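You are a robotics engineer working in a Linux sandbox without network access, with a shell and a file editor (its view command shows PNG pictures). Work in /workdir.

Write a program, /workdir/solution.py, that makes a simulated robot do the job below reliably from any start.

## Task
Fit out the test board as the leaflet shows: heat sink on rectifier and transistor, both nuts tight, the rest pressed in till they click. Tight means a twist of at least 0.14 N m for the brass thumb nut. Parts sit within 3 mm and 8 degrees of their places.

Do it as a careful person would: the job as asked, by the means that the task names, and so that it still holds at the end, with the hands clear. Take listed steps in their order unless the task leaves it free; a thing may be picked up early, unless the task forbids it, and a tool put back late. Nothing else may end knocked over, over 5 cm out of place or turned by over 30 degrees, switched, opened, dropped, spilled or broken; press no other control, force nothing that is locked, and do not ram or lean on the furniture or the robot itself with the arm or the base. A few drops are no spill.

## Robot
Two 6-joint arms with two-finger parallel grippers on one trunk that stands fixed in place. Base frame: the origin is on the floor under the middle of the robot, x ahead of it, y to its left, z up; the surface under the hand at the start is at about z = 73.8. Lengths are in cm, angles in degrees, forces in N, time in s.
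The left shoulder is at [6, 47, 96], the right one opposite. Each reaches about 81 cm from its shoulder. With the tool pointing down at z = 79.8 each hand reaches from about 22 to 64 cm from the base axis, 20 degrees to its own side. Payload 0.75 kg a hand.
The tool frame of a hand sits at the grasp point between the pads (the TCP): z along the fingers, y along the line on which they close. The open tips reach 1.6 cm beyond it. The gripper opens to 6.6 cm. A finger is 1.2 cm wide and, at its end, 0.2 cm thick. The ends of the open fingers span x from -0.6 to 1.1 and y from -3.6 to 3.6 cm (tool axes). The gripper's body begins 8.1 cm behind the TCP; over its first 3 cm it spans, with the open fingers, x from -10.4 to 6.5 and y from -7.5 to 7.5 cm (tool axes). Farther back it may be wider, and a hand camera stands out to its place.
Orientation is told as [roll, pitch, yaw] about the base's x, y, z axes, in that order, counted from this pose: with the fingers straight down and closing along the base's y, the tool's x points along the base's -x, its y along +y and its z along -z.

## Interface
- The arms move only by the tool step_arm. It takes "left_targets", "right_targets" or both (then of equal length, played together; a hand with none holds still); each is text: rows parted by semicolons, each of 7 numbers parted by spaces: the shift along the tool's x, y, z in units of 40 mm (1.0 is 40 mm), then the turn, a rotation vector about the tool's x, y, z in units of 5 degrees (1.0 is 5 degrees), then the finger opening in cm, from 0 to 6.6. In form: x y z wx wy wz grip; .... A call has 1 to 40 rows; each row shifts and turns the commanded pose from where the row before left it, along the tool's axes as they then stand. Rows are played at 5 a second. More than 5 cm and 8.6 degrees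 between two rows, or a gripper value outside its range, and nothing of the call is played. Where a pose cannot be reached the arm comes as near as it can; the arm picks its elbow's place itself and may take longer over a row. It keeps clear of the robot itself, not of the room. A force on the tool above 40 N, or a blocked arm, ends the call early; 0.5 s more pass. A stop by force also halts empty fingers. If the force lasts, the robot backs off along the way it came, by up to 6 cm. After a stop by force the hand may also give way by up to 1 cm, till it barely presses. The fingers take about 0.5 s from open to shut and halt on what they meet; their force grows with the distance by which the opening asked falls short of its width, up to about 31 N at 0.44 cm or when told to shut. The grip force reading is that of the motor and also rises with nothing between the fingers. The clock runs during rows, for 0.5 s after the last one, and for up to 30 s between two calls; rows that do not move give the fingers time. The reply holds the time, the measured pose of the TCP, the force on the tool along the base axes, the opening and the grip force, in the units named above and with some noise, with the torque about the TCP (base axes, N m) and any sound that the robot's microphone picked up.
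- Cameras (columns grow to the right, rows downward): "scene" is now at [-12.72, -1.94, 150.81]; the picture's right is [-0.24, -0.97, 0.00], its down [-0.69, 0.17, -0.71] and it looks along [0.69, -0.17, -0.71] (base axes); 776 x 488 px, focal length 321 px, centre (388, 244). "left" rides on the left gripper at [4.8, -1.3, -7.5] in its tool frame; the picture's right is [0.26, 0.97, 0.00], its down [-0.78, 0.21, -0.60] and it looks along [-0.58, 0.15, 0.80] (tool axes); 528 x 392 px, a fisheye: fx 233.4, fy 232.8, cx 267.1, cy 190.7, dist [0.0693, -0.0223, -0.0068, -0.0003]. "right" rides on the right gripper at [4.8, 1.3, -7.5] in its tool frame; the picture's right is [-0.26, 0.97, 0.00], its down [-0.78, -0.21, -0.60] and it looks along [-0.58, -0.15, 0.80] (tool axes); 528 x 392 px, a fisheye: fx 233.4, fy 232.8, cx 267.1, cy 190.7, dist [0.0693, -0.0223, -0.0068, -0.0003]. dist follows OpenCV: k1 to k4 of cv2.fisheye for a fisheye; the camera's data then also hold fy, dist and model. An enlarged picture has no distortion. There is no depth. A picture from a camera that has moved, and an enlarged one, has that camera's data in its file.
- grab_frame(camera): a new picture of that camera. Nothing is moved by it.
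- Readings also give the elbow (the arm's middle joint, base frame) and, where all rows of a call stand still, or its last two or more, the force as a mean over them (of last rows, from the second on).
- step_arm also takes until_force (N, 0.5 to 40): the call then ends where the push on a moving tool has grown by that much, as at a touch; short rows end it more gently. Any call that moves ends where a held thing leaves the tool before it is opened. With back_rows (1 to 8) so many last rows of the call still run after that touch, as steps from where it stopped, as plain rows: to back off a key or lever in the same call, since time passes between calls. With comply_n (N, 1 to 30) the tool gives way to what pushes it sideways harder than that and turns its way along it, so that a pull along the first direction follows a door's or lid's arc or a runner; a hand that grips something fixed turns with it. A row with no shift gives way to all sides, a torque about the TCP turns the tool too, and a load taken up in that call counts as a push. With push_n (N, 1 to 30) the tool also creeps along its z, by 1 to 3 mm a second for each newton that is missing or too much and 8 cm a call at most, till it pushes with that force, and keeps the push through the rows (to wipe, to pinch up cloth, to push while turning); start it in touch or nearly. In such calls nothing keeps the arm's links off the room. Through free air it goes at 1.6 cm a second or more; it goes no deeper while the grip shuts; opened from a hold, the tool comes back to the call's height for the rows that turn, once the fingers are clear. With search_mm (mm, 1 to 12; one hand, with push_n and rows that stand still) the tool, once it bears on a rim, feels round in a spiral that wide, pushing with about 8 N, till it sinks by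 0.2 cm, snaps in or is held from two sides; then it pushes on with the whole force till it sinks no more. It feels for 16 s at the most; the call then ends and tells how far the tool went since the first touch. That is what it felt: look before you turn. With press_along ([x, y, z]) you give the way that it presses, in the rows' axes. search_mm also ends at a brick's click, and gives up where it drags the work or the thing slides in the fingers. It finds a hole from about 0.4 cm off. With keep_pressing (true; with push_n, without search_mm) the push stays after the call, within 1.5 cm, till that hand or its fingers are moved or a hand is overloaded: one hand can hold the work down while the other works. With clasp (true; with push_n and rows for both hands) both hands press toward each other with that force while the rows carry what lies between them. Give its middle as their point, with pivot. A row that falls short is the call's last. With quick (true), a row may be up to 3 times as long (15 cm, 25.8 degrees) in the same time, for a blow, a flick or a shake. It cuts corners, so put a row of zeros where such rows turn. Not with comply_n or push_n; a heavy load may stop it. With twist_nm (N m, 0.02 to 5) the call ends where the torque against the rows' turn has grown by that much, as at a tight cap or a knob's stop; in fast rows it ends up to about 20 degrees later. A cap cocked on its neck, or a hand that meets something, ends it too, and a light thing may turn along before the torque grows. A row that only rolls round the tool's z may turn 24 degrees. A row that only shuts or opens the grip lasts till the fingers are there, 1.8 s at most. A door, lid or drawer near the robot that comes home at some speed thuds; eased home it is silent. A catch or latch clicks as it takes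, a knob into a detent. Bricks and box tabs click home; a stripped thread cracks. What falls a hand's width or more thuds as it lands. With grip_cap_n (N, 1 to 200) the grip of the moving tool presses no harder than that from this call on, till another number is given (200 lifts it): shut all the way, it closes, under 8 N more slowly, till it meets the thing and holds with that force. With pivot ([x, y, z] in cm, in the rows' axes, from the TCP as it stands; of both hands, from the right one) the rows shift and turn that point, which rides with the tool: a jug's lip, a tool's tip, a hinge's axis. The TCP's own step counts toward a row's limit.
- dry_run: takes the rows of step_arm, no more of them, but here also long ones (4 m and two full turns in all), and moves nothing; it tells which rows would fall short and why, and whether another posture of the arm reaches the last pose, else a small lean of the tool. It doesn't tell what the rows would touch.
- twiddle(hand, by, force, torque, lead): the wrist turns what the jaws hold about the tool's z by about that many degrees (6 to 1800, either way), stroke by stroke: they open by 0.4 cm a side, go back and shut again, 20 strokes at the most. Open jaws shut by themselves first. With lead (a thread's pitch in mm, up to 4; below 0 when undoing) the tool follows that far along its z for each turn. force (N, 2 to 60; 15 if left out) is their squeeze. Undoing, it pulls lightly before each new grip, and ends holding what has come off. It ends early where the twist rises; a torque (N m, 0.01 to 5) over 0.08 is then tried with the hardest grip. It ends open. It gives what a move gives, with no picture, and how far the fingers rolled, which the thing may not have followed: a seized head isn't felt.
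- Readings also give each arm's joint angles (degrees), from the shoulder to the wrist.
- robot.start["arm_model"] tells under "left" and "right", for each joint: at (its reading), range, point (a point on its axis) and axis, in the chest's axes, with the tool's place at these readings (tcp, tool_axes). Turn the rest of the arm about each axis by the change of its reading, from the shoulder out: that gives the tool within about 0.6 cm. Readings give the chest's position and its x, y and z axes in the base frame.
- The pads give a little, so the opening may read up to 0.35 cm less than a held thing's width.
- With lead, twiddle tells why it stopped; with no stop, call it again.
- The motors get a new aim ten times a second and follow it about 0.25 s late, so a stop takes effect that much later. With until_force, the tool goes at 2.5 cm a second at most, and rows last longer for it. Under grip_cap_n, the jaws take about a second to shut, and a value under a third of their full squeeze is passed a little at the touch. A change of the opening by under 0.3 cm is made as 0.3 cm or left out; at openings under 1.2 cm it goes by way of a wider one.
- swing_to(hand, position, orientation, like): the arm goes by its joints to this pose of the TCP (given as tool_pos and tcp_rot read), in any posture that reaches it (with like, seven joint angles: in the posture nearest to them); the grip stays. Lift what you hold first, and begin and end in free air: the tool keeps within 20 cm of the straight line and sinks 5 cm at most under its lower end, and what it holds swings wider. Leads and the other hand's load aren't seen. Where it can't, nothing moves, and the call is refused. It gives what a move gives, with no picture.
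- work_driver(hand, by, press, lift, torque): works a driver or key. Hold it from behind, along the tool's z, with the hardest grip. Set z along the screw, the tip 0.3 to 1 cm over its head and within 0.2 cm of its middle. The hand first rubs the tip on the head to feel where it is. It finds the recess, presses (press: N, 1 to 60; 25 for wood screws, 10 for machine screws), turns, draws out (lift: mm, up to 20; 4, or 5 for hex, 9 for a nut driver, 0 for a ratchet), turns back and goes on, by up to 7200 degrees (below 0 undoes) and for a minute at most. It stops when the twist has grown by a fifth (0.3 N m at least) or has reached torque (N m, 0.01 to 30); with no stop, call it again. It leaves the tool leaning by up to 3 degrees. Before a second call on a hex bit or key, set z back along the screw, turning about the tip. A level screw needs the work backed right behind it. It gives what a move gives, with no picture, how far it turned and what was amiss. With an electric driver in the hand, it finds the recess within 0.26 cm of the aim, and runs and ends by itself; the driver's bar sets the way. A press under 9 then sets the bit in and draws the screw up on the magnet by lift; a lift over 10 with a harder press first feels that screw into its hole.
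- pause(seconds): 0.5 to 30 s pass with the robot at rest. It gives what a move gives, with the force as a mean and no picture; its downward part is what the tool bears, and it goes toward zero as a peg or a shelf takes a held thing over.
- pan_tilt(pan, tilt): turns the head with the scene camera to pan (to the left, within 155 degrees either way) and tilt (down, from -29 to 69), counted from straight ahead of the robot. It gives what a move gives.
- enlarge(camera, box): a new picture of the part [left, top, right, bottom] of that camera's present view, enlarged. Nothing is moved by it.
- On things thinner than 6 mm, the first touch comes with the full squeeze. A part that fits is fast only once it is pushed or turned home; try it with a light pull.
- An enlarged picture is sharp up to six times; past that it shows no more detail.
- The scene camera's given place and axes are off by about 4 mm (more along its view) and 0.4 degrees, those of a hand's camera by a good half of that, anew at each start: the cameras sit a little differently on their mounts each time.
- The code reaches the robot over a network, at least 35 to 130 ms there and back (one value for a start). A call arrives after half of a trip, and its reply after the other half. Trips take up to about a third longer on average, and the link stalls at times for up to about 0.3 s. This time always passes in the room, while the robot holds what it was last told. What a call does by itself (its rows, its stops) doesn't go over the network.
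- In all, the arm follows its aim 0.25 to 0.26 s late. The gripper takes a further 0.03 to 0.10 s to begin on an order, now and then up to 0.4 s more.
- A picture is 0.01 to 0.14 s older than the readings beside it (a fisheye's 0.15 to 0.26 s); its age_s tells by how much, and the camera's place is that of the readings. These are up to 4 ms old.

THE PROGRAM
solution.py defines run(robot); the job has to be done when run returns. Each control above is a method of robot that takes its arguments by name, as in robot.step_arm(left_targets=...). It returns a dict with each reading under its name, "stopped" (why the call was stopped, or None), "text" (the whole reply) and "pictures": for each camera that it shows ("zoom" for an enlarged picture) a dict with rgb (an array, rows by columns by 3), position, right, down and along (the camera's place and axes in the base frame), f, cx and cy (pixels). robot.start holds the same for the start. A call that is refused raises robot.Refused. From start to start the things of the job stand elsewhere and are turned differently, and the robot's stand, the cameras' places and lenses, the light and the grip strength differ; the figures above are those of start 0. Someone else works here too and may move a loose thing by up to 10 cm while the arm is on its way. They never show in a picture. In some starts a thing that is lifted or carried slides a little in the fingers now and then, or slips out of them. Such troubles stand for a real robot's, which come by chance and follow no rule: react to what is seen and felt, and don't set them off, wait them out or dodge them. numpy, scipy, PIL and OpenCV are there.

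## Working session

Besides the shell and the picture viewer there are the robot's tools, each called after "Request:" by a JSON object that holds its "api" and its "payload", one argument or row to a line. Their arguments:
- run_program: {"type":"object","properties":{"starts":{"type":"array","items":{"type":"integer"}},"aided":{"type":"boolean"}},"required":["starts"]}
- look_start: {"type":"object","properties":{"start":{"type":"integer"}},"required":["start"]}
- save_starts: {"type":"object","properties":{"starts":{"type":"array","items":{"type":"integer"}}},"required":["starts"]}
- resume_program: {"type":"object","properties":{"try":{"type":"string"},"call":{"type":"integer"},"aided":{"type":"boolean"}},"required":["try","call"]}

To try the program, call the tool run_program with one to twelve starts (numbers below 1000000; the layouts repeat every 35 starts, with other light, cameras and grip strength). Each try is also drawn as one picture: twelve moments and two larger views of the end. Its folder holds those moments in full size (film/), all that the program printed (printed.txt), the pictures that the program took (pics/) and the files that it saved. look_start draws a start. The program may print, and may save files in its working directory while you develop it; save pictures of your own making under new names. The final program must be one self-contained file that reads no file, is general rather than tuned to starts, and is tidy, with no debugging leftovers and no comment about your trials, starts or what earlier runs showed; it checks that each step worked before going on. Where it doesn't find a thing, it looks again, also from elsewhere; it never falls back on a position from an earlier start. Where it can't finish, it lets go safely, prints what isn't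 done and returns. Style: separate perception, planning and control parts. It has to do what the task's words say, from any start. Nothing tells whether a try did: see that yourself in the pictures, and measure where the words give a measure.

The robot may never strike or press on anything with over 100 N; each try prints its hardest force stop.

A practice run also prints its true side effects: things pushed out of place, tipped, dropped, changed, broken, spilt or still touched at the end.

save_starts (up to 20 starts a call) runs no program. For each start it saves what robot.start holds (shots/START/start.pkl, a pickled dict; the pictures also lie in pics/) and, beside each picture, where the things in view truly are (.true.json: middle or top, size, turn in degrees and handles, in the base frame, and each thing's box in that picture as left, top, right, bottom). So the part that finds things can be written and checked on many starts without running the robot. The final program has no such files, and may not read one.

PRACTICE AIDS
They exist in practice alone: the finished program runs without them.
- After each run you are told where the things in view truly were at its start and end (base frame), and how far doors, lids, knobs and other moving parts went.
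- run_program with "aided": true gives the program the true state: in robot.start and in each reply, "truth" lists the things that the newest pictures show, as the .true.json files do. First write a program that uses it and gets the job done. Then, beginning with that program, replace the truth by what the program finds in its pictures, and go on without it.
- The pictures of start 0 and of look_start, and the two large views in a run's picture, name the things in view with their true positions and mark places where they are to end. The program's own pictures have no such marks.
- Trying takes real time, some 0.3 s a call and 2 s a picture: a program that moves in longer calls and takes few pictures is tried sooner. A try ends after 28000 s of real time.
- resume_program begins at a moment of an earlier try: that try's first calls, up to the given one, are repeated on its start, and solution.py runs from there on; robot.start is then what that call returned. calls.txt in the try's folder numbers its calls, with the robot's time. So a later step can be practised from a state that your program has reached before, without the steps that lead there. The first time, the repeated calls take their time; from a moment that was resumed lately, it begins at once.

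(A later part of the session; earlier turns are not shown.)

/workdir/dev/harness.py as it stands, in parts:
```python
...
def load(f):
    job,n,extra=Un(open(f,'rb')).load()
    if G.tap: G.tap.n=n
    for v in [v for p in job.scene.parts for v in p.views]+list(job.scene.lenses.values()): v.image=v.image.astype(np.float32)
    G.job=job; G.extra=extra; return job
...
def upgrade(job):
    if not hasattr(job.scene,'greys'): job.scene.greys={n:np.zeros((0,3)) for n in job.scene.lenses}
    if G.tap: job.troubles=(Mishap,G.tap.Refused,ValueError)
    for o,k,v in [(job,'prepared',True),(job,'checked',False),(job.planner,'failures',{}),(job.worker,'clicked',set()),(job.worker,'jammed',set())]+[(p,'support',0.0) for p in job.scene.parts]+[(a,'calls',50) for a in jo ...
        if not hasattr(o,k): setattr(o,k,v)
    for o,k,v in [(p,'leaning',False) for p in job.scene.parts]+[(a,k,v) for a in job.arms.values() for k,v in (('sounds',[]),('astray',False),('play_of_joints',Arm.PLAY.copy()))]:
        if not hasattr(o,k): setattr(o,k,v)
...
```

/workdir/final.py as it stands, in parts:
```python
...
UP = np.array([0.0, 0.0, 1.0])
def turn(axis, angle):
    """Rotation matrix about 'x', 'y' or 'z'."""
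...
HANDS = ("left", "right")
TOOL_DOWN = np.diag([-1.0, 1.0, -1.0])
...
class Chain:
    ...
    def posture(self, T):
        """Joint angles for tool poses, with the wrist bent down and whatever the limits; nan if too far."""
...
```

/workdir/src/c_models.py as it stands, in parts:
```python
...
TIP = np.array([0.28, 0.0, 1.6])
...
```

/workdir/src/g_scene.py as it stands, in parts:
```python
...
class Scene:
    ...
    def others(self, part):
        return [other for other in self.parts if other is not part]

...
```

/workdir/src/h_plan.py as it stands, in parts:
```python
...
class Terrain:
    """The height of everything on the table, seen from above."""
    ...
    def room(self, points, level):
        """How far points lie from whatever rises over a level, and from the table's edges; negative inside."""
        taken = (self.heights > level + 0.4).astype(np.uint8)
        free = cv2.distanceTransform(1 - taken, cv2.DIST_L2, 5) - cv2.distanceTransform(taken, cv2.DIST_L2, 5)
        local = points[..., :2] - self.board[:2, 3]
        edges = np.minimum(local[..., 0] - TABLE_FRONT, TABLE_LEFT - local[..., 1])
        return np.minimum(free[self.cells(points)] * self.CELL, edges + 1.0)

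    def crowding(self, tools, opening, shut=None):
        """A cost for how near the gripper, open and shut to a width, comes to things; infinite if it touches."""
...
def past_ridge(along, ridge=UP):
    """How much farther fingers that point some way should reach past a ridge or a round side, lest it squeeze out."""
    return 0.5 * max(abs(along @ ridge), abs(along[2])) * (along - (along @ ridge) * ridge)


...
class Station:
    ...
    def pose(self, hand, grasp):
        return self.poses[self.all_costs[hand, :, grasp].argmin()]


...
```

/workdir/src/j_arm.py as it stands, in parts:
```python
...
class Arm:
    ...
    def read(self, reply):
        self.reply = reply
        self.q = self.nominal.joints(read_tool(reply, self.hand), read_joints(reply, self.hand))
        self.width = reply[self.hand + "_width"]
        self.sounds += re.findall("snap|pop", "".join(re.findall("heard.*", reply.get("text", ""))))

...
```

Request:
{"api": "run_program", "payload": {
  "starts": [455,458,459,460,465,466,467,472,473,474,457,464],
  "aided": true
}}

```text
start 455: the program ran to its end; ended at 3071 s after 1249 calls; force stops 0; side effects: none; picture: runs/047_start455/film.png
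truly, at the start (base frame, cm): bridge rectifier middle [44.8, -14.9, 74.4], turned 29.0 degrees; power transistor middle [54.3, 32.8, 74.4], turned -159.0 degrees; long heat sink middle [40.2, 7.7, 75.0], turned -81.0 degrees; choke coil middle [53.7, -29.8, 74.7], turned -70.0 degrees; black box capacitor middle [35.3, -25.6, 74.6], turned -30.0 degrees; black box capacitor middle [39.4, 25.9, 74.6], turned 79.0 degrees; grey box capacitor middle [34.1, -6.9, 74.9], turned -103.0 degrees; small transformer middle [50.1, -11.3, 75.1], turned 130.0 degrees; yellow box capacitor middle [38.9, 20.2, 74.4], turned -89.0 degrees; plug-in relay middle [36.8, -13.6, 74.8], turned -180.0 degrees; blue can capacitor middle [44.4, 21.4, 74.6], turned 177.0 degrees; blue can capacitor middle [43.4, -27.0, 74.6], turned 176.0 degrees; purple can capacitor middle [48.6, 22.2, 74.4], turned 43.0 degrees; fuse carrier middle [37.7, -33.3, 74.3], turned 17.0 degrees; control card middle [46.1, -34.1, 74.0], turned 10.0 degrees; round buzzer middle [44.9, -23.2, 74.5], turned -141.0 degrees
truly, at the end (base frame, cm): bridge rectifier middle [59.3, 10.6, 76.2], turned 0.0 degrees; power transistor middle [59.3, 6.2, 76.2], turned -91.0 degrees; long heat sink middle [59.3, 8.2, 78.0], turned -90.0 degrees; choke coil middle [59.3, -2.8, 77.5], turned 90.0 degrees; black box capacitor middle [54.5, 7.6, 76.9], turned 90.0 degrees; black box capacitor middle [54.5, 12.8, 76.9], turned 90.0 degrees; grey box capacitor middle [54.5, 2.2, 77.1], turned 91.0 degrees; small transformer middle [54.5, -3.0, 76.9], turned 91.0 degrees; yellow box capacitor middle [50.5, 13.2, 76.6], turned 90.0 degrees; plug-in relay middle [50.5, 8.6, 76.6], turned -89.0 degrees; blue can capacitor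 middle [50.5, 4.2, 76.9], turned 173.0 degrees; blue can capacitor middle [50.5, 0.5, 76.9], turned -164.0 degrees; purple can capacitor middle [50.5, -3.2, 76.6], turned -79.0 degrees; fuse carrier middle [47.1, 12.8, 76.5], turned -89.0 degrees; control card middle [47.1, 6.2, 77.3], turned -90.0 degrees; round buzzer middle [47.1, -0.8, 76.3], turned -128.0 degrees
Trouble: the choke didn't go into its place
checked True

start 458: the program ran to its end; ended at 2109 s after 1122 calls; force stops 0; side effects: none; picture: runs/047_start458/film.png
truly, at the start (base frame, cm): bridge rectifier middle [46.6, -24.2, 74.4], turned 81.0 degrees; power transistor middle [45.9, 34.0, 74.4], turned -15.0 degrees; long heat sink middle [39.1, 10.0, 75.0], turned -87.0 degrees; choke coil middle [55.1, -12.3, 74.7], turned -55.0 degrees; black box capacitor middle [49.6, -4.0, 74.6], turned -28.0 degrees; black box capacitor middle [39.8, 30.7, 74.6], turned -126.0 degrees; grey box capacitor middle [56.5, -25.1, 74.8], turned -2.0 degrees; small transformer middle [56.9, -4.4, 75.1], turned 98.0 degrees; yellow box capacitor middle [34.2, 8.7, 74.4], turned 114.0 degrees; plug-in relay middle [42.8, -8.5, 74.8], turned -18.0 degrees; blue can capacitor middle [41.9, -0.3, 74.6], turned -12.0 degrees; blue can capacitor middle [40.1, -19.1, 74.6], turned 110.0 degrees; purple can capacitor middle [35.0, 23.8, 74.4], turned -38.0 degrees; fuse carrier middle [33.4, -5.5, 74.4], turned 76.0 degrees; control card middle [47.4, -14.7, 74.2], turned 13.0 degrees; round buzzer middle [57.3, -17.7, 74.4], turned -84.0 degrees
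truly, at the end (base frame, cm): power transistor middle [59.3, 11.2, 76.1], turned -90.0 degrees; long heat sink middle [59.2, 13.3, 78.0], turned -90.0 degrees; choke coil middle [55.1, -12.3, 74.7], turned -55.0 degrees; black box capacitor middle [49.6, -4.0, 74.6], turned -28.0 degrees; black box capacitor middle [39.8, 30.7, 74.6], turned -126.0 degrees; grey box capacitor middle [56.5, -25.1, 74.8], turned -2.0 degrees; small transformer middle [56.9, -4.4, 75.1], turned 98.0 degrees; yellow box capacitor middle [34.2, 8.7, 74.4], turned 114.0 degrees; plug-in relay middle [42.8, -8.5, 74.8], turned -18.0 degrees; blue can capacitor middle [41.9, -0.3, 74.6], turned -12.0 degrees; blue can capacitor middle [40.1, -19.1, 74.6], turned 110.0 degrees; purple can capacitor middle [35.0, 23.8, 74.4], turned -38.0 degrees; fuse carrier middle [33.4, -5.5, 74.4], turned 76.0 degrees; control card middle [47.4, -14.7, 74.2], turned 13.0 degrees; round buzzer middle [57.3, -17.7, 74.4], turned -84.0 degrees; brass thumb nut middle [59.3, 7.6, 77.8], turned -3.0 degrees
Trouble: the fingers don't find the nut on its stud
Trouble: the fingers don't find the nut on its stud
Trouble: the fingers don't find the nut on its stud
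Trouble: the fingers don't find the nut on its stud
Trouble: the fingers don't find the nut on its stud
Trouble: the fingers don't find the nut on its stud
Trouble: the fingers don't find the nut on its stud
Trouble: the fingers don't find the nut on its stud
checked False

start 459: the program ran to its end; ended at 3165 s after 1383 calls; force stops 0; side effects: none; picture: runs/047_start459/film.png
truly, at the start (base frame, cm): bridge rectifier middle [53.4, -21.8, 74.4], turned -138.0 degrees; power transistor middle [49.4, 30.9, 74.4], turned -62.0 degrees; long heat sink middle [41.6, 2.1, 75.0], turned -85.0 degrees; choke coil middle [54.6, -28.6, 74.7], turned -17.0 degrees; black box capacitor middle [39.8, -32.5, 74.6], turned 48.0 degrees; black box capacitor middle [42.5, 32.8, 74.6], turned 69.0 degrees; grey box capacitor middle [49.8, -15.2, 74.9], turned 178.0 degrees; small transformer middle [54.8, -34.7, 74.8], turned 165.0 degrees; yellow box capacitor middle [37.2, 11.9, 74.4], turned 26.0 degrees; plug-in relay middle [40.9, -12.7, 74.8], turned -96.0 degrees; blue can capacitor middle [40.6, -8.8, 74.6], turned -110.0 degrees; blue can capacitor middle [35.6, -7.0, 74.6], turned 52.0 degrees; purple can capacitor middle [38.1, 27.2, 74.4], turned -14.0 degrees; fuse carrier middle [45.0, -22.5, 74.4], turned -170.0 degrees; control card middle [46.0, -33.8, 74.1], turned 108.0 degrees; round buzzer middle [44.6, -10.0, 74.5], turned -96.0 degrees
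truly, at the end (base frame, cm): bridge rectifier middle [59.3, 10.6, 76.2], turned 180.0 degrees; power transistor middle [59.3, 6.2, 76.2], turned -90.0 degrees; long heat sink middle [59.3, 8.2, 78.0], turned -90.0 degrees; choke coil middle [59.3, -2.8, 77.5], turned 89.0 degrees; black box capacitor middle [54.5, 7.6, 76.9], turned 90.0 degrees; black box capacitor middle [54.5, 12.8, 76.9], turned 90.0 degrees; grey box capacitor middle [54.5, 2.2, 77.1], turned 90.0 degrees; small transformer middle [54.5, -3.0, 76.9], turned 90.0 degrees; yellow box capacitor middle [50.5, 13.2, 76.6], turned 89.0 degrees; plug-in relay middle [50.5, 8.6, 76.6], turned -90.0 degrees; blue can capacitor middle [50.5, 0.5, 76.9], turned -154.0 degrees; blue can capacitor middle [50.5, 4.2, 76.9], turned -122.0 degrees; purple can capacitor middle [50.5, -3.2, 76.6], turned 119.0 degrees; fuse carrier middle [47.1, 12.8, 76.5], turned 90.0 degrees; control card middle [47.1, 6.2, 77.3], turned 90.0 degrees; round buzzer middle [47.1, -0.8, 76.3], turned -94.0 degrees
Trouble: the transistor didn't go into its place
Trouble: the nut isn't where it was seen
Trouble: the relay didn't go into its place
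checked True

start 460: the program ran to its end; ended at 2191 s after 913 calls; force stops 0; side effects: none; picture: runs/047_start460/film.png
truly, at the start (base frame, cm): bridge rectifier middle [24.1, -13.5, 74.4], turned -30.0 degrees; power transistor middle [36.0, 14.8, 74.4], turned -96.0 degrees; long heat sink middle [27.9, -2.0, 75.0], turned 48.0 degrees; choke coil middle [30.3, -31.6, 74.7], turned 165.0 degrees; black box capacitor middle [31.0, -23.7, 74.6], turned -122.0 degrees; black box capacitor middle [29.1, 24.7, 74.6], turned 100.0 degrees; grey box capacitor middle [24.6, -33.2, 74.9], turned 129.0 degrees; small transformer middle [33.4, -44.5, 74.8], turned -2.0 degrees; yellow box capacitor middle [41.1, 15.4, 74.4], turned 78.0 degrees; plug-in relay middle [43.6, -19.1, 74.8], turned -103.0 degrees; blue can capacitor middle [36.5, 25.0, 74.6], turned -171.0 degrees; blue can capacitor middle [46.0, -36.8, 74.4], turned 48.0 degrees; purple can capacitor middle [31.8, 17.6, 74.4], turned -34.0 degrees; fuse carrier middle [28.4, -43.8, 74.1], turned -121.0 degrees; control card middle [31.2, -11.3, 74.2], turned 32.0 degrees; round buzzer middle [36.0, -38.7, 74.4], turned -15.0 degrees
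truly, at the end (base frame, cm): bridge rectifier middle [49.3, 5.6, 76.2], turned 180.0 degrees; power transistor middle [49.3, 1.2, 76.1], turned 90.0 degrees; long heat sink middle [49.4, 3.3, 78.0], turned 90.0 degrees; choke coil middle [49.3, -7.8, 77.5], turned 90.0 degrees; black box capacitor middle [44.5, 2.6, 76.9], turned 90.0 degrees; black box capacitor middle [44.5, 7.8, 76.9], turned 90.0 degrees; grey box capacitor middle [44.5, -2.8, 77.1], turned 90.0 degrees; small transformer middle [44.5, -8.0, 76.9], turned 90.0 degrees; yellow box capacitor middle [40.5, 8.2, 76.6], turned 90.0 degrees; plug-in relay middle [40.5, 3.6, 76.6], turned 91.0 degrees; blue can capacitor middle [40.5, -0.8, 76.9], turned 101.0 degrees; blue can capacitor middle [40.5, -4.5, 76.9], turned 161.0 degrees; purple can capacitor middle [40.5, -8.2, 76.6], turned 143.0 degrees; fuse carrier middle [37.1, 7.8, 76.5], turned 89.0 degrees; control card middle [37.1, 1.2, 77.3], turned 90.0 degrees; round buzzer middle [37.1, -5.8, 76.3], turned 5.0 degrees
Trouble: the rectifier didn't go into its place
checked True

start 465: the program ran to its end; ended at 2024 s after 803 calls; force stops 0; side effects: none; picture: runs/047_start465/film.png
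truly, at the start (base frame, cm): bridge rectifier middle [37.7, -32.9, 74.4], turned -106.0 degrees; power transistor middle [32.8, 9.8, 74.4], turned -112.0 degrees; long heat sink middle [30.7, -6.1, 75.0], turned -95.0 degrees; choke coil middle [30.4, -29.7, 74.7], turned 67.0 degrees; black box capacitor middle [27.0, -46.1, 74.3], turned -9.0 degrees; black box capacitor middle [30.7, 20.5, 74.6], turned 66.0 degrees; grey box capacitor middle [44.6, -36.2, 74.9], turned 117.0 degrees; small transformer middle [39.1, -21.6, 75.1], turned -99.0 degrees; yellow box capacitor middle [27.9, 13.1, 74.4], turned 73.0 degrees; plug-in relay middle [25.9, -35.9, 74.8], turned 162.0 degrees; blue can capacitor middle [40.6, 10.1, 74.6], turned 150.0 degrees; blue can capacitor middle [42.2, -51.1, 74.3], turned 50.0 degrees; purple can capacitor middle [40.5, 19.5, 74.4], turned -3.0 degrees; fuse carrier middle [38.7, -42.1, 74.4], turned -166.0 degrees; control card middle [29.6, -19.4, 74.2], turned -168.0 degrees; round buzzer middle [29.8, -38.1, 74.5], turned 124.0 degrees
truly, at the end (base frame, cm): bridge rectifier middle [49.3, 0.6, 76.2], turned 180.0 degrees; power transistor middle [49.3, -3.8, 76.2], turned -90.0 degrees; long heat sink middle [49.2, -1.9, 78.0], turned 90.0 degrees; choke coil middle [49.3, -12.8, 77.5], turned 90.0 degrees; black box capacitor middle [44.5, -2.4, 76.9], turned 90.0 degrees; black box capacitor middle [44.5, 2.8, 76.9], turned 90.0 degrees; grey box capacitor middle [44.5, -7.8, 77.1], turned 90.0 degrees; small transformer middle [44.5, -13.0, 76.9], turned -90.0 degrees; yellow box capacitor middle [40.5, 3.2, 76.6], turned 90.0 degrees; plug-in relay middle [40.5, -1.4, 76.6], turned 90.0 degrees; blue can capacitor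 middle [40.5, -5.8, 76.9], turned 93.0 degrees; blue can capacitor middle [40.5, -9.5, 76.9], turned 125.0 degrees; purple can capacitor middle [40.5, -13.2, 76.6], turned 147.0 degrees; fuse carrier middle [37.1, 2.8, 76.5], turned 90.0 degrees; control card middle [37.1, -3.8, 77.3], turned 90.0 degrees; round buzzer middle [37.1, -10.8, 76.3], turned 70.0 degrees
checked True

start 466: the program ran to its end; ended at 2230 s after 993 calls; force stops 0; side effects: none; picture: runs/047_start466/film.png
truly, at the start (base frame, cm): bridge rectifier middle [44.7, -28.0, 74.4], turned 34.0 degrees; power transistor middle [32.3, 35.2, 74.4], turned -149.0 degrees; long heat sink middle [35.3, 13.5, 75.0], turned -75.0 degrees; choke coil middle [34.0, 0.1, 74.7], turned -131.0 degrees; black box capacitor middle [49.7, -21.5, 74.6], turned -5.0 degrees; black box capacitor middle [43.0, 24.9, 74.6], turned -135.0 degrees; grey box capacitor middle [44.1, -39.2, 74.6], turned 0.0 degrees; small transformer middle [36.4, -20.6, 75.1], turned 83.0 degrees; yellow box capacitor middle [28.5, 16.5, 74.4], turned -124.0 degrees; plug-in relay middle [40.9, -8.3, 74.8], turned -97.0 degrees; blue can capacitor middle [44.3, 38.7, 74.6], turned -15.0 degrees; blue can capacitor middle [41.0, -3.2, 74.6], turned -11.0 degrees; purple can capacitor middle [40.2, 30.5, 74.4], turned 118.0 degrees; fuse carrier middle [32.0, -10.4, 74.4], turned -38.0 degrees; control card middle [38.2, -26.7, 74.2], turned 163.0 degrees; round buzzer middle [45.4, -14.0, 74.5], turned 37.0 degrees
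truly, at the end (base frame, cm): bridge rectifier middle [54.3, 15.6, 76.2], turned 0.0 degrees; power transistor middle [54.3, 11.2, 76.1], turned 90.0 degrees; long heat sink middle [54.4, 13.3, 78.0], turned 90.0 degrees; choke coil middle [54.3, 2.2, 77.5], turned 90.0 degrees; black box capacitor middle [49.5, 12.6, 76.9], turned 90.0 degrees; black box capacitor middle [49.5, 17.8, 76.9], turned 91.0 degrees; grey box capacitor middle [49.5, 7.2, 77.1], turned 90.0 degrees; small transformer middle [49.5, 2.0, 76.9], turned 90.0 degrees; yellow box capacitor middle [45.5, 18.2, 76.6], turned 90.0 degrees; plug-in relay middle [45.5, 13.6, 76.6], turned -90.0 degrees; blue can capacitor middle [45.5, 9.2, 76.9], turned 103.0 degrees; blue can capacitor middle [45.5, 5.5, 76.9], turned 177.0 degrees; purple can capacitor middle [45.5, 1.8, 76.6], turned 134.0 degrees; fuse carrier middle [42.1, 17.8, 76.5], turned 90.0 degrees; control card middle [42.1, 11.2, 77.3], turned 90.0 degrees; round buzzer middle [42.1, 4.2, 76.3], turned 132.0 degrees
checked True

start 467: the program ran to its end; ended at 2318 s after 909 calls; force stops 0; side effects: none; picture: runs/047_start467/film.png
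truly, at the start (base frame, cm): bridge rectifier middle [41.0, -14.9, 74.4], turned -172.0 degrees; power transistor middle [36.7, 22.9, 74.4], turned -176.0 degrees; long heat sink middle [35.8, 0.9, 75.0], turned -96.0 degrees; choke coil middle [30.0, -19.1, 74.7], turned 130.0 degrees; black box capacitor middle [46.1, -17.3, 74.6], turned 75.0 degrees; black box capacitor middle [34.7, 12.2, 74.6], turned 34.0 degrees; grey box capacitor middle [36.2, -39.1, 74.8], turned -62.0 degrees; small transformer middle [50.6, -27.2, 75.1], turned -9.0 degrees; yellow box capacitor middle [42.9, 24.3, 74.4], turned 131.0 degrees; plug-in relay middle [51.1, -37.4, 74.5], turned -105.0 degrees; blue can capacitor middle [51.7, 27.5, 74.3], turned -61.0 degrees; blue can capacitor middle [28.7, -14.6, 74.6], turned -37.0 degrees; purple can capacitor middle [43.8, 18.7, 74.4], turned 45.0 degrees; fuse carrier middle [45.5, -37.8, 74.4], turned 145.0 degrees; control card middle [37.0, -27.9, 74.2], turned -178.0 degrees; round buzzer middle [38.0, -23.6, 74.5], turned -42.0 degrees
truly, at the end (base frame, cm): bridge rectifier middle [54.3, 5.6, 76.2], turned -90.0 degrees; power transistor middle [54.3, 1.2, 76.2], turned -90.0 degrees; long heat sink middle [54.4, 3.1, 78.0], turned -90.0 degrees; choke coil middle [54.3, -7.8, 77.5], turned 90.0 degrees; black box capacitor middle [49.5, 2.6, 76.9], turned 90.0 degrees; black box capacitor middle [49.5, 7.8, 76.9], turned 90.0 degrees; grey box capacitor middle [49.5, -2.8, 77.1], turned 90.0 degrees; small transformer middle [49.5, -8.0, 76.9], turned 90.0 degrees; yellow box capacitor middle [45.5, 8.2, 76.6], turned 90.0 degrees; plug-in relay middle [45.5, 3.6, 76.6], turned 91.0 degrees; blue can capacitor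 middle [45.5, -0.8, 76.9], turned 149.0 degrees; blue can capacitor middle [45.5, -4.5, 76.9], turned 161.0 degrees; purple can capacitor middle [45.5, -8.2, 76.6], turned 139.0 degrees; fuse carrier middle [42.1, 7.8, 76.5], turned 90.0 degrees; control card middle [42.1, 1.2, 77.3], turned 90.0 degrees; round buzzer middle [42.1, -5.8, 76.3], turned 95.0 degrees
checked True

start 472: the program ran to its end; ended at 2185 s after 902 calls; force stops 0; side effects: none; picture: runs/047_start472/film.png
truly, at the start (base frame, cm): bridge rectifier middle [38.4, -12.2, 74.4], turned 105.0 degrees; power transistor middle [35.7, 33.1, 74.4], turned 8.0 degrees; long heat sink middle [33.7, 6.8, 75.0], turned -86.0 degrees; choke coil middle [32.0, -8.8, 74.7], turned 109.0 degrees; black box capacitor middle [48.4, -23.0, 74.6], turned 31.0 degrees; black box capacitor middle [34.0, 27.3, 74.6], turned -135.0 degrees; grey box capacitor middle [39.2, -26.4, 74.9], turned 135.0 degrees; small transformer middle [40.3, -4.3, 75.1], turned -102.0 degrees; yellow box capacitor middle [43.1, 35.0, 74.4], turned -59.0 degrees; plug-in relay middle [28.2, -2.1, 74.8], turned 168.0 degrees; blue can capacitor middle [43.1, 29.4, 74.6], turned -7.0 degrees; blue can capacitor middle [51.3, -11.8, 74.6], turned 14.0 degrees; purple can capacitor middle [45.6, 24.9, 74.4], turned 134.0 degrees; fuse carrier middle [44.9, -28.4, 74.3], turned 23.0 degrees; control card middle [36.9, -34.1, 73.9], turned -71.0 degrees; round buzzer middle [52.2, -5.2, 74.5], turned 83.0 degrees
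truly, at the end (base frame, cm): bridge rectifier middle [54.3, 15.6, 76.2], turned 90.0 degrees; power transistor middle [54.3, 11.2, 76.1], turned -90.0 degrees; long heat sink middle [54.4, 13.3, 78.0], turned -90.0 degrees; choke coil middle [54.3, 2.2, 77.5], turned 90.0 degrees; black box capacitor middle [49.5, 12.6, 76.9], turned 90.0 degrees; black box capacitor middle [49.5, 17.8, 76.9], turned 90.0 degrees; grey box capacitor middle [49.5, 7.2, 77.1], turned 90.0 degrees; small transformer middle [49.5, 2.0, 76.9], turned -90.0 degrees; yellow box capacitor middle [45.5, 18.2, 76.6], turned 90.0 degrees; plug-in relay middle [45.5, 13.6, 76.6], turned -90.0 degrees; blue can capacitor middle [45.5, 9.2, 76.9], turned 161.0 degrees; blue can capacitor middle [45.5, 5.5, 76.9], turned -141.0 degrees; purple can capacitor middle [45.5, 1.8, 76.6], turned -101.0 degrees; fuse carrier middle [42.1, 17.8, 76.5], turned -90.0 degrees; control card middle [42.1, 11.2, 77.3], turned 90.0 degrees; round buzzer middle [42.1, 4.2, 76.3], turned 107.0 degrees
checked True

start 473: the program ran to its end; ended at 2248 s after 953 calls; force stops 0; side effects: none; picture: runs/047_start473/film.png
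truly, at the start (base frame, cm): bridge rectifier middle [43.4, -15.8, 74.4], turned 149.0 degrees; power transistor middle [45.4, 38.5, 74.4], turned 118.0 degrees; long heat sink middle [35.5, 20.2, 75.0], turned -82.0 degrees; choke coil middle [33.4, -18.3, 74.7], turned -89.0 degrees; black box capacitor middle [43.8, -32.0, 74.3], turned 83.0 degrees; black box capacitor middle [33.9, 32.3, 74.6], turned -156.0 degrees; grey box capacitor middle [30.0, -28.4, 74.6], turned -41.0 degrees; small transformer middle [38.1, -10.8, 75.1], turned -95.0 degrees; yellow box capacitor middle [33.6, 1.9, 74.4], turned 71.0 degrees; plug-in relay middle [51.3, -24.5, 74.5], turned -13.0 degrees; blue can capacitor middle [31.2, 38.9, 74.6], turned 80.0 degrees; blue can capacitor middle [37.1, -26.7, 74.3], turned 127.0 degrees; purple can capacitor middle [29.6, 18.2, 74.4], turned 66.0 degrees; fuse carrier middle [45.2, 1.5, 74.4], turned 89.0 degrees; control card middle [41.6, -5.7, 74.2], turned 20.0 degrees; round buzzer middle [49.5, -15.2, 74.5], turned -135.0 degrees
truly, at the end (base frame, cm): bridge rectifier middle [54.3, 20.6, 76.2], turned -90.0 degrees; power transistor middle [54.3, 16.2, 76.1], turned -90.0 degrees; long heat sink middle [54.4, 18.3, 78.0], turned 90.0 degrees; choke coil middle [54.3, 7.2, 77.5], turned 91.0 degrees; black box capacitor middle [49.5, 17.6, 76.9], turned 90.0 degrees; black box capacitor middle [49.5, 22.8, 76.9], turned 90.0 degrees; grey box capacitor middle [49.5, 12.2, 77.1], turned 90.0 degrees; small transformer middle [49.5, 7.0, 76.9], turned -90.0 degrees; yellow box capacitor middle [45.5, 23.2, 76.6], turned 90.0 degrees; plug-in relay middle [45.5, 18.6, 76.6], turned 90.0 degrees; blue can capacitor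 middle [45.5, 14.2, 76.9], turned 100.0 degrees; blue can capacitor middle [45.5, 10.5, 76.9], turned -105.0 degrees; purple can capacitor middle [45.5, 6.8, 76.6], turned 164.0 degrees; fuse carrier middle [42.1, 22.8, 76.5], turned 90.0 degrees; control card middle [42.1, 16.2, 77.3], turned -90.0 degrees; round buzzer middle [42.1, 9.2, 76.3], turned -132.0 degrees
checked True

start 474: the program ran to its end; ended at 2885 s after 1192 calls; force stops 0; side effects: none; picture: runs/047_start474/film.png
truly, at the start (base frame, cm): bridge rectifier middle [25.7, -11.3, 74.4], turned 39.0 degrees; power transistor middle [26.8, -0.2, 74.4], turned 90.0 degrees; long heat sink middle [30.6, 12.2, 75.0], turned -86.0 degrees; choke coil middle [37.3, -13.7, 74.7], turned 20.0 degrees; black box capacitor middle [33.9, -21.3, 74.6], turned -23.0 degrees; black box capacitor middle [40.9, 31.9, 75.1], turned -64.0 degrees; grey box capacitor middle [44.9, -17.2, 74.9], turned 98.0 degrees; small transformer middle [25.9, -29.7, 74.8], turned -178.0 degrees; yellow box capacitor middle [33.5, -4.1, 74.4], turned 176.0 degrees; plug-in relay middle [40.6, -27.8, 74.8], turned -101.0 degrees; blue can capacitor middle [32.0, 2.0, 74.6], turned 128.0 degrees; blue can capacitor middle [34.2, -7.9, 74.6], turned 172.0 degrees; purple can capacitor middle [40.8, 38.6, 74.4], turned -16.0 degrees; fuse carrier middle [43.5, -33.1, 74.1], turned 27.0 degrees; control card middle [26.8, -21.9, 74.2], turned -48.0 degrees; round buzzer middle [43.4, -12.4, 74.5], turned -111.0 degrees
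truly, at the end (base frame, cm): bridge rectifier middle [49.3, 15.6, 76.2], turned -90.0 degrees; power transistor middle [49.3, 11.2, 76.1], turned -90.0 degrees; long heat sink middle [49.4, 13.2, 78.0], turned 90.0 degrees; choke coil middle [49.3, 2.2, 77.5], turned 89.0 degrees; black box capacitor middle [44.5, 12.6, 76.9], turned 90.0 degrees; black box capacitor middle [44.5, 17.8, 76.9], turned 90.0 degrees; grey box capacitor middle [44.5, 7.2, 77.1], turned 90.0 degrees; small transformer middle [44.5, 2.0, 76.9], turned 90.0 degrees; yellow box capacitor middle [40.5, 18.2, 76.6], turned 90.0 degrees; plug-in relay middle [40.5, 13.6, 76.6], turned -90.0 degrees; blue can capacitor middle [40.5, 9.2, 76.9], turned 77.0 degrees; blue can capacitor middle [40.5, 5.5, 76.9], turned -155.0 degrees; purple can capacitor middle [40.5, 1.8, 76.6], turned 140.0 degrees; fuse carrier middle [37.1, 17.8, 76.5], turned -90.0 degrees; control card middle [37.1, 11.2, 77.3], turned 90.0 degrees; round buzzer middle [37.1, 4.2, 76.3], turned -18.0 degrees
Trouble: the rectifier didn't go into its place
Trouble: the rectifier didn't go into its place
Trouble: the rectifier didn't go into its place
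Trouble: the rectifier didn't go into its place
Trouble: the black capacitor didn't go into its place
checked True

start 457: the program ran to its end; ended at 3548 s after 1715 calls; force stops 0; side effects: none; picture: runs/047_start457/film.png
truly, at the start (base frame, cm): bridge rectifier middle [53.3, -15.2, 74.4], turned -22.0 degrees; power transistor middle [56.1, 18.7, 74.4], turned 55.0 degrees; long heat sink middle [43.4, 1.7, 75.0], turned -92.0 degrees; choke coil middle [46.9, -29.6, 74.7], turned 81.0 degrees; black box capacitor middle [45.0, -9.3, 74.6], turned -147.0 degrees; black box capacitor middle [50.1, 19.1, 74.6], turned -174.0 degrees; grey box capacitor middle [39.4, -20.2, 74.9], turned 69.0 degrees; small transformer middle [55.8, -40.9, 74.8], turned 51.0 degrees; yellow box capacitor middle [47.7, 12.7, 74.4], turned 16.0 degrees; plug-in relay middle [62.1, -18.6, 74.8], turned -44.0 degrees; blue can capacitor middle [44.8, 19.9, 74.6], turned 113.0 degrees; blue can capacitor middle [51.5, -46.6, 74.3], turned -150.0 degrees; purple can capacitor middle [44.9, 25.1, 74.4], turned 133.0 degrees; fuse carrier middle [44.0, -37.8, 74.4], turned 123.0 degrees; control card middle [48.6, -22.4, 74.2], turned -1.0 degrees; round buzzer middle [56.5, -33.5, 74.5], turned 24.0 degrees
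truly, at the end (base frame, cm): bridge rectifier middle [64.3, 5.5, 76.2], turned 0.0 degrees; power transistor middle [64.3, 1.2, 76.1], turned 90.0 degrees; long heat sink middle [64.4, 3.1, 78.0], turned -90.0 degrees; choke coil middle [64.3, -7.8, 77.5], turned 90.0 degrees; black box capacitor middle [59.5, 2.6, 76.9], turned 90.0 degrees; black box capacitor middle [59.5, 7.8, 76.9], turned 90.0 degrees; grey box capacitor middle [59.5, -2.8, 77.1], turned 90.0 degrees; small transformer middle [59.5, -8.0, 76.9], turned 90.0 degrees; yellow box capacitor middle [55.5, 8.2, 76.6], turned 90.0 degrees; plug-in relay middle [55.5, 3.6, 76.6], turned 91.0 degrees; blue can capacitor middle [55.5, -0.8, 76.9], turned 158.0 degrees; blue can capacitor middle [55.5, -4.5, 76.9], turned -176.0 degrees; purple can capacitor middle [55.5, -8.2, 76.6], turned -169.0 degrees; fuse carrier middle [52.1, 7.8, 76.5], turned -90.0 degrees; control card middle [52.1, 1.2, 77.3], turned 90.0 degrees; round buzzer middle [52.1, -5.8, 76.3], turned 89.0 degrees
Trouble: the heat sink doesn't go down in its place
checked True

start 464: the program ran to its end; ended at 3165 s after 1332 calls; force stops 0; side effects: none; picture: runs/047_start464/film.png
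truly, at the start (base frame, cm): bridge rectifier middle [53.1, -11.5, 74.4], turned 53.0 degrees; power transistor middle [46.7, 14.5, 74.4], turned -148.0 degrees; long heat sink middle [46.3, 1.6, 75.0], turned -96.0 degrees; choke coil middle [42.7, -16.4, 74.7], turned 63.0 degrees; black box capacitor middle [51.3, -28.9, 74.6], turned 137.0 degrees; black box capacitor middle [51.5, 20.4, 74.6], turned -13.0 degrees; grey box capacitor middle [39.3, -32.9, 74.9], turned 169.0 degrees; small transformer middle [48.8, -23.6, 75.1], turned -37.0 degrees; yellow box capacitor middle [48.2, 27.5, 74.4], turned 15.0 degrees; plug-in relay middle [62.3, -11.0, 74.8], turned -49.0 degrees; blue can capacitor middle [39.8, 1.5, 74.6], turned 180.0 degrees; blue can capacitor middle [53.7, -22.0, 74.6], turned 78.0 degrees; purple can capacitor middle [41.0, 11.8, 74.4], turned 158.0 degrees; fuse carrier middle [45.3, -9.7, 74.4], turned 106.0 degrees; control card middle [52.2, -38.1, 73.9], turned -111.0 degrees; round buzzer middle [43.8, -35.6, 74.2], turned 4.0 degrees
truly, at the end (base frame, cm): bridge rectifier middle [64.3, 10.6, 76.2], turned 91.0 degrees; power transistor middle [64.3, 6.2, 76.1], turned -90.0 degrees; long heat sink middle [64.2, 8.3, 78.0], turned -90.0 degrees; choke coil middle [64.3, -2.8, 77.5], turned 90.0 degrees; black box capacitor middle [59.5, 7.6, 76.9], turned 90.0 degrees; black box capacitor middle [59.5, 12.8, 76.9], turned 90.0 degrees; grey box capacitor middle [59.5, 2.2, 77.1], turned 90.0 degrees; small transformer middle [59.5, -3.0, 76.9], turned -90.0 degrees; yellow box capacitor middle [55.5, 13.2, 76.6], turned 90.0 degrees; plug-in relay middle [55.5, 8.6, 76.6], turned 90.0 degrees; blue can capacitor middle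 [55.5, 4.2, 76.9], turned 95.0 degrees; blue can capacitor middle [55.5, 0.5, 76.9], turned -148.0 degrees; purple can capacitor middle [55.5, -3.2, 76.6], turned 162.0 degrees; fuse carrier middle [52.1, 12.8, 76.5], turned 90.0 degrees; control card middle [52.1, 6.2, 77.3], turned 90.0 degrees; round buzzer middle [52.1, -0.8, 76.3], turned -11.0 degrees
A stroke on the nut ended early: the left arm stopped: stopped in row 6 (left hand): the held thing left the tool; the commanded pose is now the measured one
Trouble: the choke didn't go into its place
checked True
```

```bash
cd /workdir && grep -n "MISHAP" runs/047_start458/log.txt | cut -c1-150; grep -v "seen \|  board \|CHECKP" runs/047_start458/log.txt | awk '$1>=140' | sed 's/  */ /g; s/\[ /[/g; s/0\.\([0-9][0-9]\)/.\1/g' | cut -c1-150 | awk 'NR<=75'
```

```text
184:316 MISHAP the fingers don't find the nut on its stud ['advance', '_tn2', 'tighten_nuts', 'run_down', 'stroke']
213:360 MISHAP the fingers don't find the nut on its stud ['advance', '_tn2', 'tighten_nuts', 'run_down', 'stroke']
255:464 MISHAP the fingers don't find the nut on its stud ['advance', '_tn2', 'tighten_nuts', 'run_down', 'stroke']
297:571 MISHAP the fingers don't find the nut on its stud ['advance', '_tn2', 'tighten_nuts', 'run_down', 'stroke']
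325:606 MISHAP the fingers don't find the nut on its stud ['advance', '_tn2', 'tighten_nuts', 'run_down', 'stroke']
386:824 MISHAP the fingers don't find the nut on its stud ['advance', '_tn2', 'tighten_nuts', 'run_down', 'stroke']
499:1101 MISHAP the fingers don't find the nut on its stud ['advance', '_tn2', 'tighten_nuts', 'tighten', 'stroke']
524:1122 MISHAP the fingers don't find the nut on its stud ['advance', '_tn2', 'tighten_nuts', 'tighten', 'stroke']
140 examine nut merit .81 sup .95 sure 9.0 [-.06 -.01 .08] back .00 
140 flat .95 tilt 1.5 False
140 plan nut left final cost 1.5 w 2.1 lean 10 10 room 28 15
142 examine nut merit .76 sup .90 sure 9.0 [.04 .00 .01] back .94 
142 flat .89 tilt 0.4 False
145 arrive [-.00 -.05 -.08] [-.15 -.15 .03]
146 width 8.0 2.02 2.1 6.7
147 width 200.0 1.94 2.1 31.4
150 in hand [.00 .00 .00 -.02 .04 -.01] sup .96 len 6.1
152 in hand [-.00 .00 .01 -.00 .01 -.00] sup .96 len 6.0
153 on board nut [-.01 -.02 -.07 .06 -.03 .08] sd [.02 .03 .04] sup .96 len 7.4
154 rim [-.39 -.22] -> [.02 -.08] z -.07
155 peck [.00 .00] -> [.06 .08] drop .37 [-.02 -.22 -.22]
162 nut height .5750749390847347 .53
167 examine nut merit .82 sup .95 sure 9.0 [-.06 .03 .07] back .00 
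167 flat .94 tilt 0.5 False
167 plan nut left final cost 1.8 w 2.1 lean 25 25 room 13 12
169 examine nut merit .77 sup .96 sure 9.0 [-.03 -.03 -.06] back .95 
169 flat .96 tilt 0.1 False
170 arrive [.02 -.02 .04] [.07 .08 -.04]
171 width 8.0 2.02 2.1 6.0
172 width 200.0 1.94 2.1 31.4
174 in hand [-.04 .01 -.06 -.00 .08 .01] sup .97 len 6.4
176 in hand [-.04 .01 -.07 .01 .11 -.01] sup .98 len 6.4
177 on board nut [-.03 -.04 .03 -.32 .12 .02] sd [.05 .06 .06] sup .97 len 7.3
178 rim [.32 .32] -> [.26 -.03] z .12
179 peck [-.08 .04] -> [-.07 .06] drop .42 [.12 -.27 -.01]
186 nut height .5468664188888299 .53
189 ratchet left 137.8125 3.2 lean 21 tilt 0 elbow 45
195 stroke miss [-.02 -.14 .20] end [.06 .18 .23 .12] w 1.98 Mz .09 h .530 
199 stroke miss [.11 -.07 .08] end [.06 .10 .02 .30] w 1.94 Mz .15 h .499 
203 stroke miss [-.03 .13 .13] end [.04 .06 .14 .14] w 1.98 Mz .13 h .469 
207 stroke miss [.10 .05 .02] end [.05 .02 .07 .54] w 1.94 Mz .16 h .438 
211 stroke miss [.01 .08 -.06] end [.04 .10 -.03 .23] w 1.94 Mz .08 h .407 
215 stroke miss [-.03 .11 -.13] end [.04 .12 -.09 .49] w 1.98 Mz .16 h .377 
219 stroke miss [-.02 .04 -.06] end [.05 .11 -.04 .20] w 1.94 Mz .15 h .346 
223 stroke miss [-.04 -.04 -.02] end [.06 .19 -.02 .57] w 1.98 Mz .13 h .316 
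228 stroke miss [-.19 .04 -.10] end [.07 .23 -.04 .16] w 1.94 Mz .12 h .285 
232 stroke miss [-.03 .02 .03] end [.06 .11 .05 .26] w 1.94 Mz 0.1 h .254 
236 stroke miss [-.08 -.03 .14] end [.06 .18 .12 .45] w 1.98 Mz .09 h .224 
240 stroke miss [-.10 .05 .14] end [.08 .16 .15 -.03] w 1.94 Mz .09 h .193 
247 stroke miss [-.16 .26 -.25] end [.07 .16 -.11 .19] w 1.98 Mz .11 h .162 
251 stroke miss [.06 .04 -.04] end [.04 .09 -.03 .37] w 1.94 Mz .14 h .132 
256 stroke miss [-.14 .01 -.03] end [-.00 .20 -.02 .10] w 1.94 Mz 0.1 h .101 
261 nut height .1388395612157043 .07999999999999985
264 ratchet left 25.3125 3.2 lean 18 tilt 0 elbow 26
270 stroke miss [.02 -.08 .02] end [.03 -.03 .03 .27] w 1.98 Mz .08 h .530 
276 stroke miss [-.17 -.06 .01] end [-.04 .06 .05 .28] w 1.98 Mz .08 h .524 
280 stroke miss [.12 -.07 .02] end [.09 -.12 .01 .05] w 1.98 Mz .12 h .519 
287 stroke miss [-.11 .12 -.20] end [.04 -.05 -.32 .22] w 1.94 Mz .11 h .513 
294 stroke miss [.15 -.23 .74] end [-.06 .10 -.22 .21] w 1.94 Mz .09 h .508 
299 stroke miss [-.16 -.02 .13] end [-.01 .05 .26 .01] w 1.94 Mz .08 h .502 
303 stroke miss [-.07 .08 -.18] end [-.07 .08 -.27 -.00] w 1.94 Mz .11 h .496 
309 stroke miss [-.15 -.15 -.02] end [-.01 .02 .01 .04] w 1.98 Mz .09 h .491 
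316 MISHAP the fingers don't find the nut on its stud ['advance', '_tn2', 'tighten_nuts', 'run_down', 'stroke']
327 survey: missing []
327 ratchet left 25.3125 3.2 lean 18 tilt 0 elbow 26
336 stroke miss [-.06 -.06 .24] end [.01 -.02 -.02 .17] w 1.98 Mz .08 h .485 
341 stroke miss [-.03 -.15 -.00] end [.07 -.05 .06 -.06] w 1.94 Mz .02 h .479 
346 stroke miss [-.04 .05 -.14] end [-.02 .03 .00 .08] w 1.94 Mz .08 h .474 
353 stroke miss [-.01 -.03 .37] end [-.05 .05 -.15 -.09] w 1.94 Mz .12 h .468 
360 MISHAP the fingers don't find the nut on its stud ['advance', '_tn2', 'tighten_nuts', 'run_down', 'stroke']
371 survey: missing []
371 ratchet left 25.3125 3.2 lean 18 tilt 0 elbow 26
377 stroke miss [.11 -.15 -.01] end [.07 -.09 -.04 -.18] w 1.94 Mz .11 h .463 
382 stroke miss [-.09 .04 .02] end [-.00 .02 -.02 .08] w 1.94 Mz .09 h .457 
388 stroke miss [-.06 -.05 .02] end [.02 .00 .02 .06] w 1.98 Mz .09 h .451 
394 stroke miss [-.05 .10 -.13] end [-.01 .01 .09 .12] w 1.94 Mz 0.1 h .446 
398 stroke miss [.08 -.10 -.11] end [.02 -.02 -.25 .06] w 1.94 Mz .11 h .440 
402 stroke miss [-.05 .01 -.22] end [.00 .03 -.22 .04] w 1.94 Mz .07 h .434 
409 stroke miss [.33 -.14 1.06] end [-.20 .19 -.42 -.05] w 1.94 Mz 0.1 h .429 
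413 stroke miss [.11 -.05 -.04] end [.05 -.06 .03 -.06] w 1.94 Mz .08 h .423 
417 stroke miss [-.05 -.03 .05] end [-.05 .06 .04 -.15] w 1.98 Mz 0.1 h .418 
424 stroke miss [-.27 .04 -.71] end [.04 -.04 .25 .11] w 1.98 Mz .12 h .412 
431 stroke miss [-.05 .08 -.32] end [.01 -.00 .09 -.15] w 1.94 Mz 0.1 h .406 
```

```bash
cd /workdir && for d in runs/04[0-9]_*; do s=${d##*start}; [ -f $d/log.txt ] && echo "$((s%35)) ${d:5:3} $(grep ' ratchet ' $d/log.txt | cut -d' ' -f3- | sed 's/\.[0-9]* / /; s/ tilt / t/; s/lean /l/; s/elbow /e/' | sort -u | tr '\n' ';')"; done | grep ';' | sort -n | awk '{k=$1; if (c[k]++<3) print}' | cut -c1-130; ls runs/047_start458/*.pkl
```

```text
0 040 left 115 l24;right 47 l51;
0 044 left 95 3.2 l33 t0 e46;right 30 3.2 l51 t0 e44;
0 047 left 90 3.2 l30 t0 e46;right 30 3.2 l51 t0 e46;
1 040 left 109 l30;right 81 l42;
1 041 left 92 3.2 l33 t0 e46;right 73 3.2 l45 t0 e44;
1 042 left 92 3.2 l33 t0 e46;right 75 3.2 l45 t0 e44;
2 042 left 70 3.2 l48 t0 e45;right 30 3.2 l54 t0 e44;
2 045 left 64 3.2 l48 t0 e47;right 25 3.2 l54 t0 e44;
2 047 left 64 3.2 l48 t0 e47;right 14 3.2 l60 t0 e45;
3 040 left 171 l6;left 75 l24;
3 044 left 143 3.2 l24 t0 e44;left 75 3.2 l24 t0 e30;
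3 047 left 137 3.2 l21 t0 e45;left 25 3.2 l18 t0 e26;
4 044 left 118 3.2 l24 t0 e44;right 33 3.2 l51 t0 e44;
4 047 left 120 3.2 l24 t0 e44;right 30 3.2 l51 t0 e46;
5 040 left 340 l0;right 140 l27;
5 041 left 210 3.2 l3 t0 e44;right 115 3.2 l24 t0 e45;
5 044 left 194 3.2 l3 t0 e44;right 118 3.2 l27 t0 e44;
6 042 left 98 3.2 l24 t0 e44;right 42 3.2 l51 t0 e46;
6 045 left 101 3.2 l24 t0 e44;right 39 3.2 l51 t0 e44;
7 040 left 340 l0;
7 042 left 340 3.2 l0 t0 e59;left 340 3.2 l0 t0 e83;
7 044 left 340 3.2 l0 t0 e60;left 340 3.2 l0 t0 e83;
8 042 left 47 3.2 l48 t0 e44;right 64 3.2 l48 t0 e47;
8 045 left 47 3.2 l51 t0 e46;right 64 3.2 l48 t0 e46;
9 042 left 36 2.8 l45 t10 e36;left 73 3.2 l36 t0 e46;
9 045 left 25 2.8 l48 t11 e45;left 75 3.2 l39 t0 e47;
9 047 left 30 2.8 l48 t11 e44;left 75 3.2 l39 t0 e45;
10 040 left 143 l21;right 340 l0;
10 044 left 118 3.2 l27 t0 e45;right 165 3.2 l9 t0 e44;
10 047 left 129 3.2 l33 t0 e44;right 165 3.2 l9 t0 e44;
11 042 left 340 3.2 l0 t0 e51;left 92 3.2 l21 t0 e44;
11 047 left 340 3.2 l0 t0 e50;left 67 3.2 l18 t0 e44;
12 042 left 115 3.2 l33 t0 e45;right 98 3.2 l39 t0 e45;
12 047 left 126 3.2 l33 t0 e44;right 95 3.2 l39 t0 e44;
13 044 left 120 3.2 l27 t0 e46;
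13 045 left 120 3.2 l27 t0 e46;right 98 3.2 l42 t0 e46;
14 044 left 171 3.2 l3 t0 e44;right 120 3.2 l33 t0 e45;
14 045 left 171 3.2 l3 t0 e44;right 118 3.2 l33 t0 e45;
15 045 left 64 3.2 l45 t0 e46;right 25 3.2 l51 t0 e45;
15 045 left 70 3.2 l48 t0 e46;right 25 3.2 l51 t0 e45;
16 044 left 151 3.2 l24 t0 e44;left 340 3.2 l0 t0 e65;
16 045 left 149 3.2 l18 t0 e45;left 340 3.2 l0 t0 e65;
16 046 left 149 3.2 l18 t0 e45;left 25 3.2 l51 t0 e58;left 25 3.2 l51 t0 e89;left 340 3.2 l0 t0 e65;
17 044 left 109 3.2 l24 t0 e45;left 340 3.2 l0 t0 e55;
17 047 left 106 3.2 l24 t0 e44;left 340 3.2 l0 t0 e54;
18 042 left 143 3.2 l21 t0 e45;left 340 3.2 l0 t0 e63;
18 047 left 143 3.2 l21 t0 e45;left 340 3.2 l0 t0 e63;
19 044 left 160 3.2 l15 t0 e44;left 340 3.2 l0 t0 e72;
19 045 left 160 3.2 l15 t0 e44;left 340 3.2 l0 t0 e72;
19 047 left 160 3.2 l21 t0 e44;left 340 3.2 l0 t0 e72;
runs/047_start458/arm.pkl
runs/047_start458/cp1101.pkl
runs/047_start458/cp111.pkl
runs/047_start458/cp1122.pkl
runs/047_start458/cp138.pkl
runs/047_start458/cp165.pkl
runs/047_start458/cp189.pkl
runs/047_start458/cp316.pkl
runs/047_start458/cp360.pkl
runs/047_start458/cp43.pkl
runs/047_start458/cp464.pkl
runs/047_start458/cp571.pkl
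runs/047_start458/cp606.pkl
runs/047_start458/cp824.pkl
runs/047_start458/cp86.pkl
```

```bash
cd /workdir && cat > dev/r6.py <<'E'
import sys; exec(open('/workdir/dev/lib.py').read())
job=load('/workdir/runs/'+sys.argv[1]); upgrade(job); pl=job.planner; rig=job.rig
w=list(job.worker.wrenches.values())[int(sys.argv[2])]; foot=w.foot; print(foot,[c.zeros for c in rig.chains.values()])
terrain=Terrain(rig.board,job.scene.others(w.nut)); roll=float(sys.argv[3]); opening=float(sys.argv[4])
pinch,depth=foot+UP*(0.78+abs(roll if abs(roll)<90 else 0)/120),0.2-abs(roll if abs(roll)<90 else 0)/100; step=360/16/8
for hand in HANDS:
    chain=rig.chains[hand]; outward=math.degrees(math.atan2(*(foot-chain.shoulder)[1::-1])); print(hand,'outward %.0f'%outward)
    for lean in range(12,67,6):
        rots=[turn("z",outward+h)@turn("y",-lean)@TOOL_DOWN@turn("z",roll) for h in np.arange(100,-101,-step)]
        tools=np.array([pose(rot,pinch+depth*rot[:,2]+0.8*past_ridge(rot[:,2])-rot@TIP) for rot in rots]); q=chain.posture(tools)
        pace=np.abs(np.gradient(q,axis=0)).max(1)/step; room=chain.room(q); cr=terrain.crowding(tools,opening)
        lim=np.nan_to_num(np.minimum(q-chain.low,chain.high-q),nan=0).argmin(1)
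        print('%2d'%lean,''.join(' ' if room[i]<-90 else str(lim[i]) if room[i]<0.8 else 'p' if pace[i]>=6 else 'e' if q[i,2]<26 else 'X' if cr[i]==np.inf else 'x' if cr[i]>=0.9 else '.' if q[i,2]<35 else 'o' if q[i,2]<44 else '#' for i in range(len(q))))
E
OMP_NUM_THREADS=1 python3 dev/r6.py 047_start458/cp316.pkl 1 0 3.2; OMP_NUM_THREADS=1 python3 dev/r6.py 047_start457/$(ls runs/047_start457 | grep cp | sort -V | sed -n 12p) 1 0 3.2
```

```text
[59.19  7.66 77.16] [array([ 1.63,  0.46, -0.51, -4.35,  0.20, -0.95]), array([-0.27,  0.06, -0.30,  0.83,  1.06,  1.15])]
left outward -36
12                                                                         
18                            1111..........1111                           
24                     11..oooxxxXXXXXXXxxx##oooooo..11                    
30                  11.ooo###xxxXXXXXXXXXXXXxxxxx###ooo..1                 
36                11.oo####xXXXXXXXXXXXXXXXXXXXXXXxx###oo.11               
42               11oo######xXXXXXXXXXXXXXXXXXXXXXXXXXXx##oo11              
48               11o#######XXXXXXXXX444444XXXXXXXXXXXXXXXxX11              
54               11o######xxXXXXXXXXX4334XXXXXXXXXXXXXXXXXX11              
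60               11xxxxxxxxXXXXXXXXXX33333XXXXXXXXXXXXXXXXX111             
66               111XXXXXXXXXXXXXXXX3333333XXXXXXXXXXXXXXX111              
right outward 46
12                                                                         
18                                                                         
24                                                                         
30                                                                         
36                                                                         
42                                                                         
48                                                                         
54                               1111111111111                             
60                            111111114411111111                           
66                           11111111444411111111                          
[64.92 -2.26 77.16] [array([-1.93, -0.17, -0.26,  4.77, -0.34, -5.25]), array([ 0.52,  0.08,  0.14, -0.12, -3.84, -0.24])]
left outward -40
12                                                                         
18                                                                         
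24                                                                         
30                                                                         
36                                                                         
42                                                                         
48                                                                         
54                                 11111111                                
60                              11111111111111                             
66                            111111114441111111                           
right outward 37
12                                                                         
18                                                                         
24                                                                         
30                                                                         
36                                                                         
42                                 11111111                                
48                            111111XXXXxoo11111                           
54                          1111XXXXXXXXXx##oo1111                         
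60                         1111XXXXXXX444XXXXXX11111                       
66                        11111XXXXXXp333XXXXXX11111                       
```

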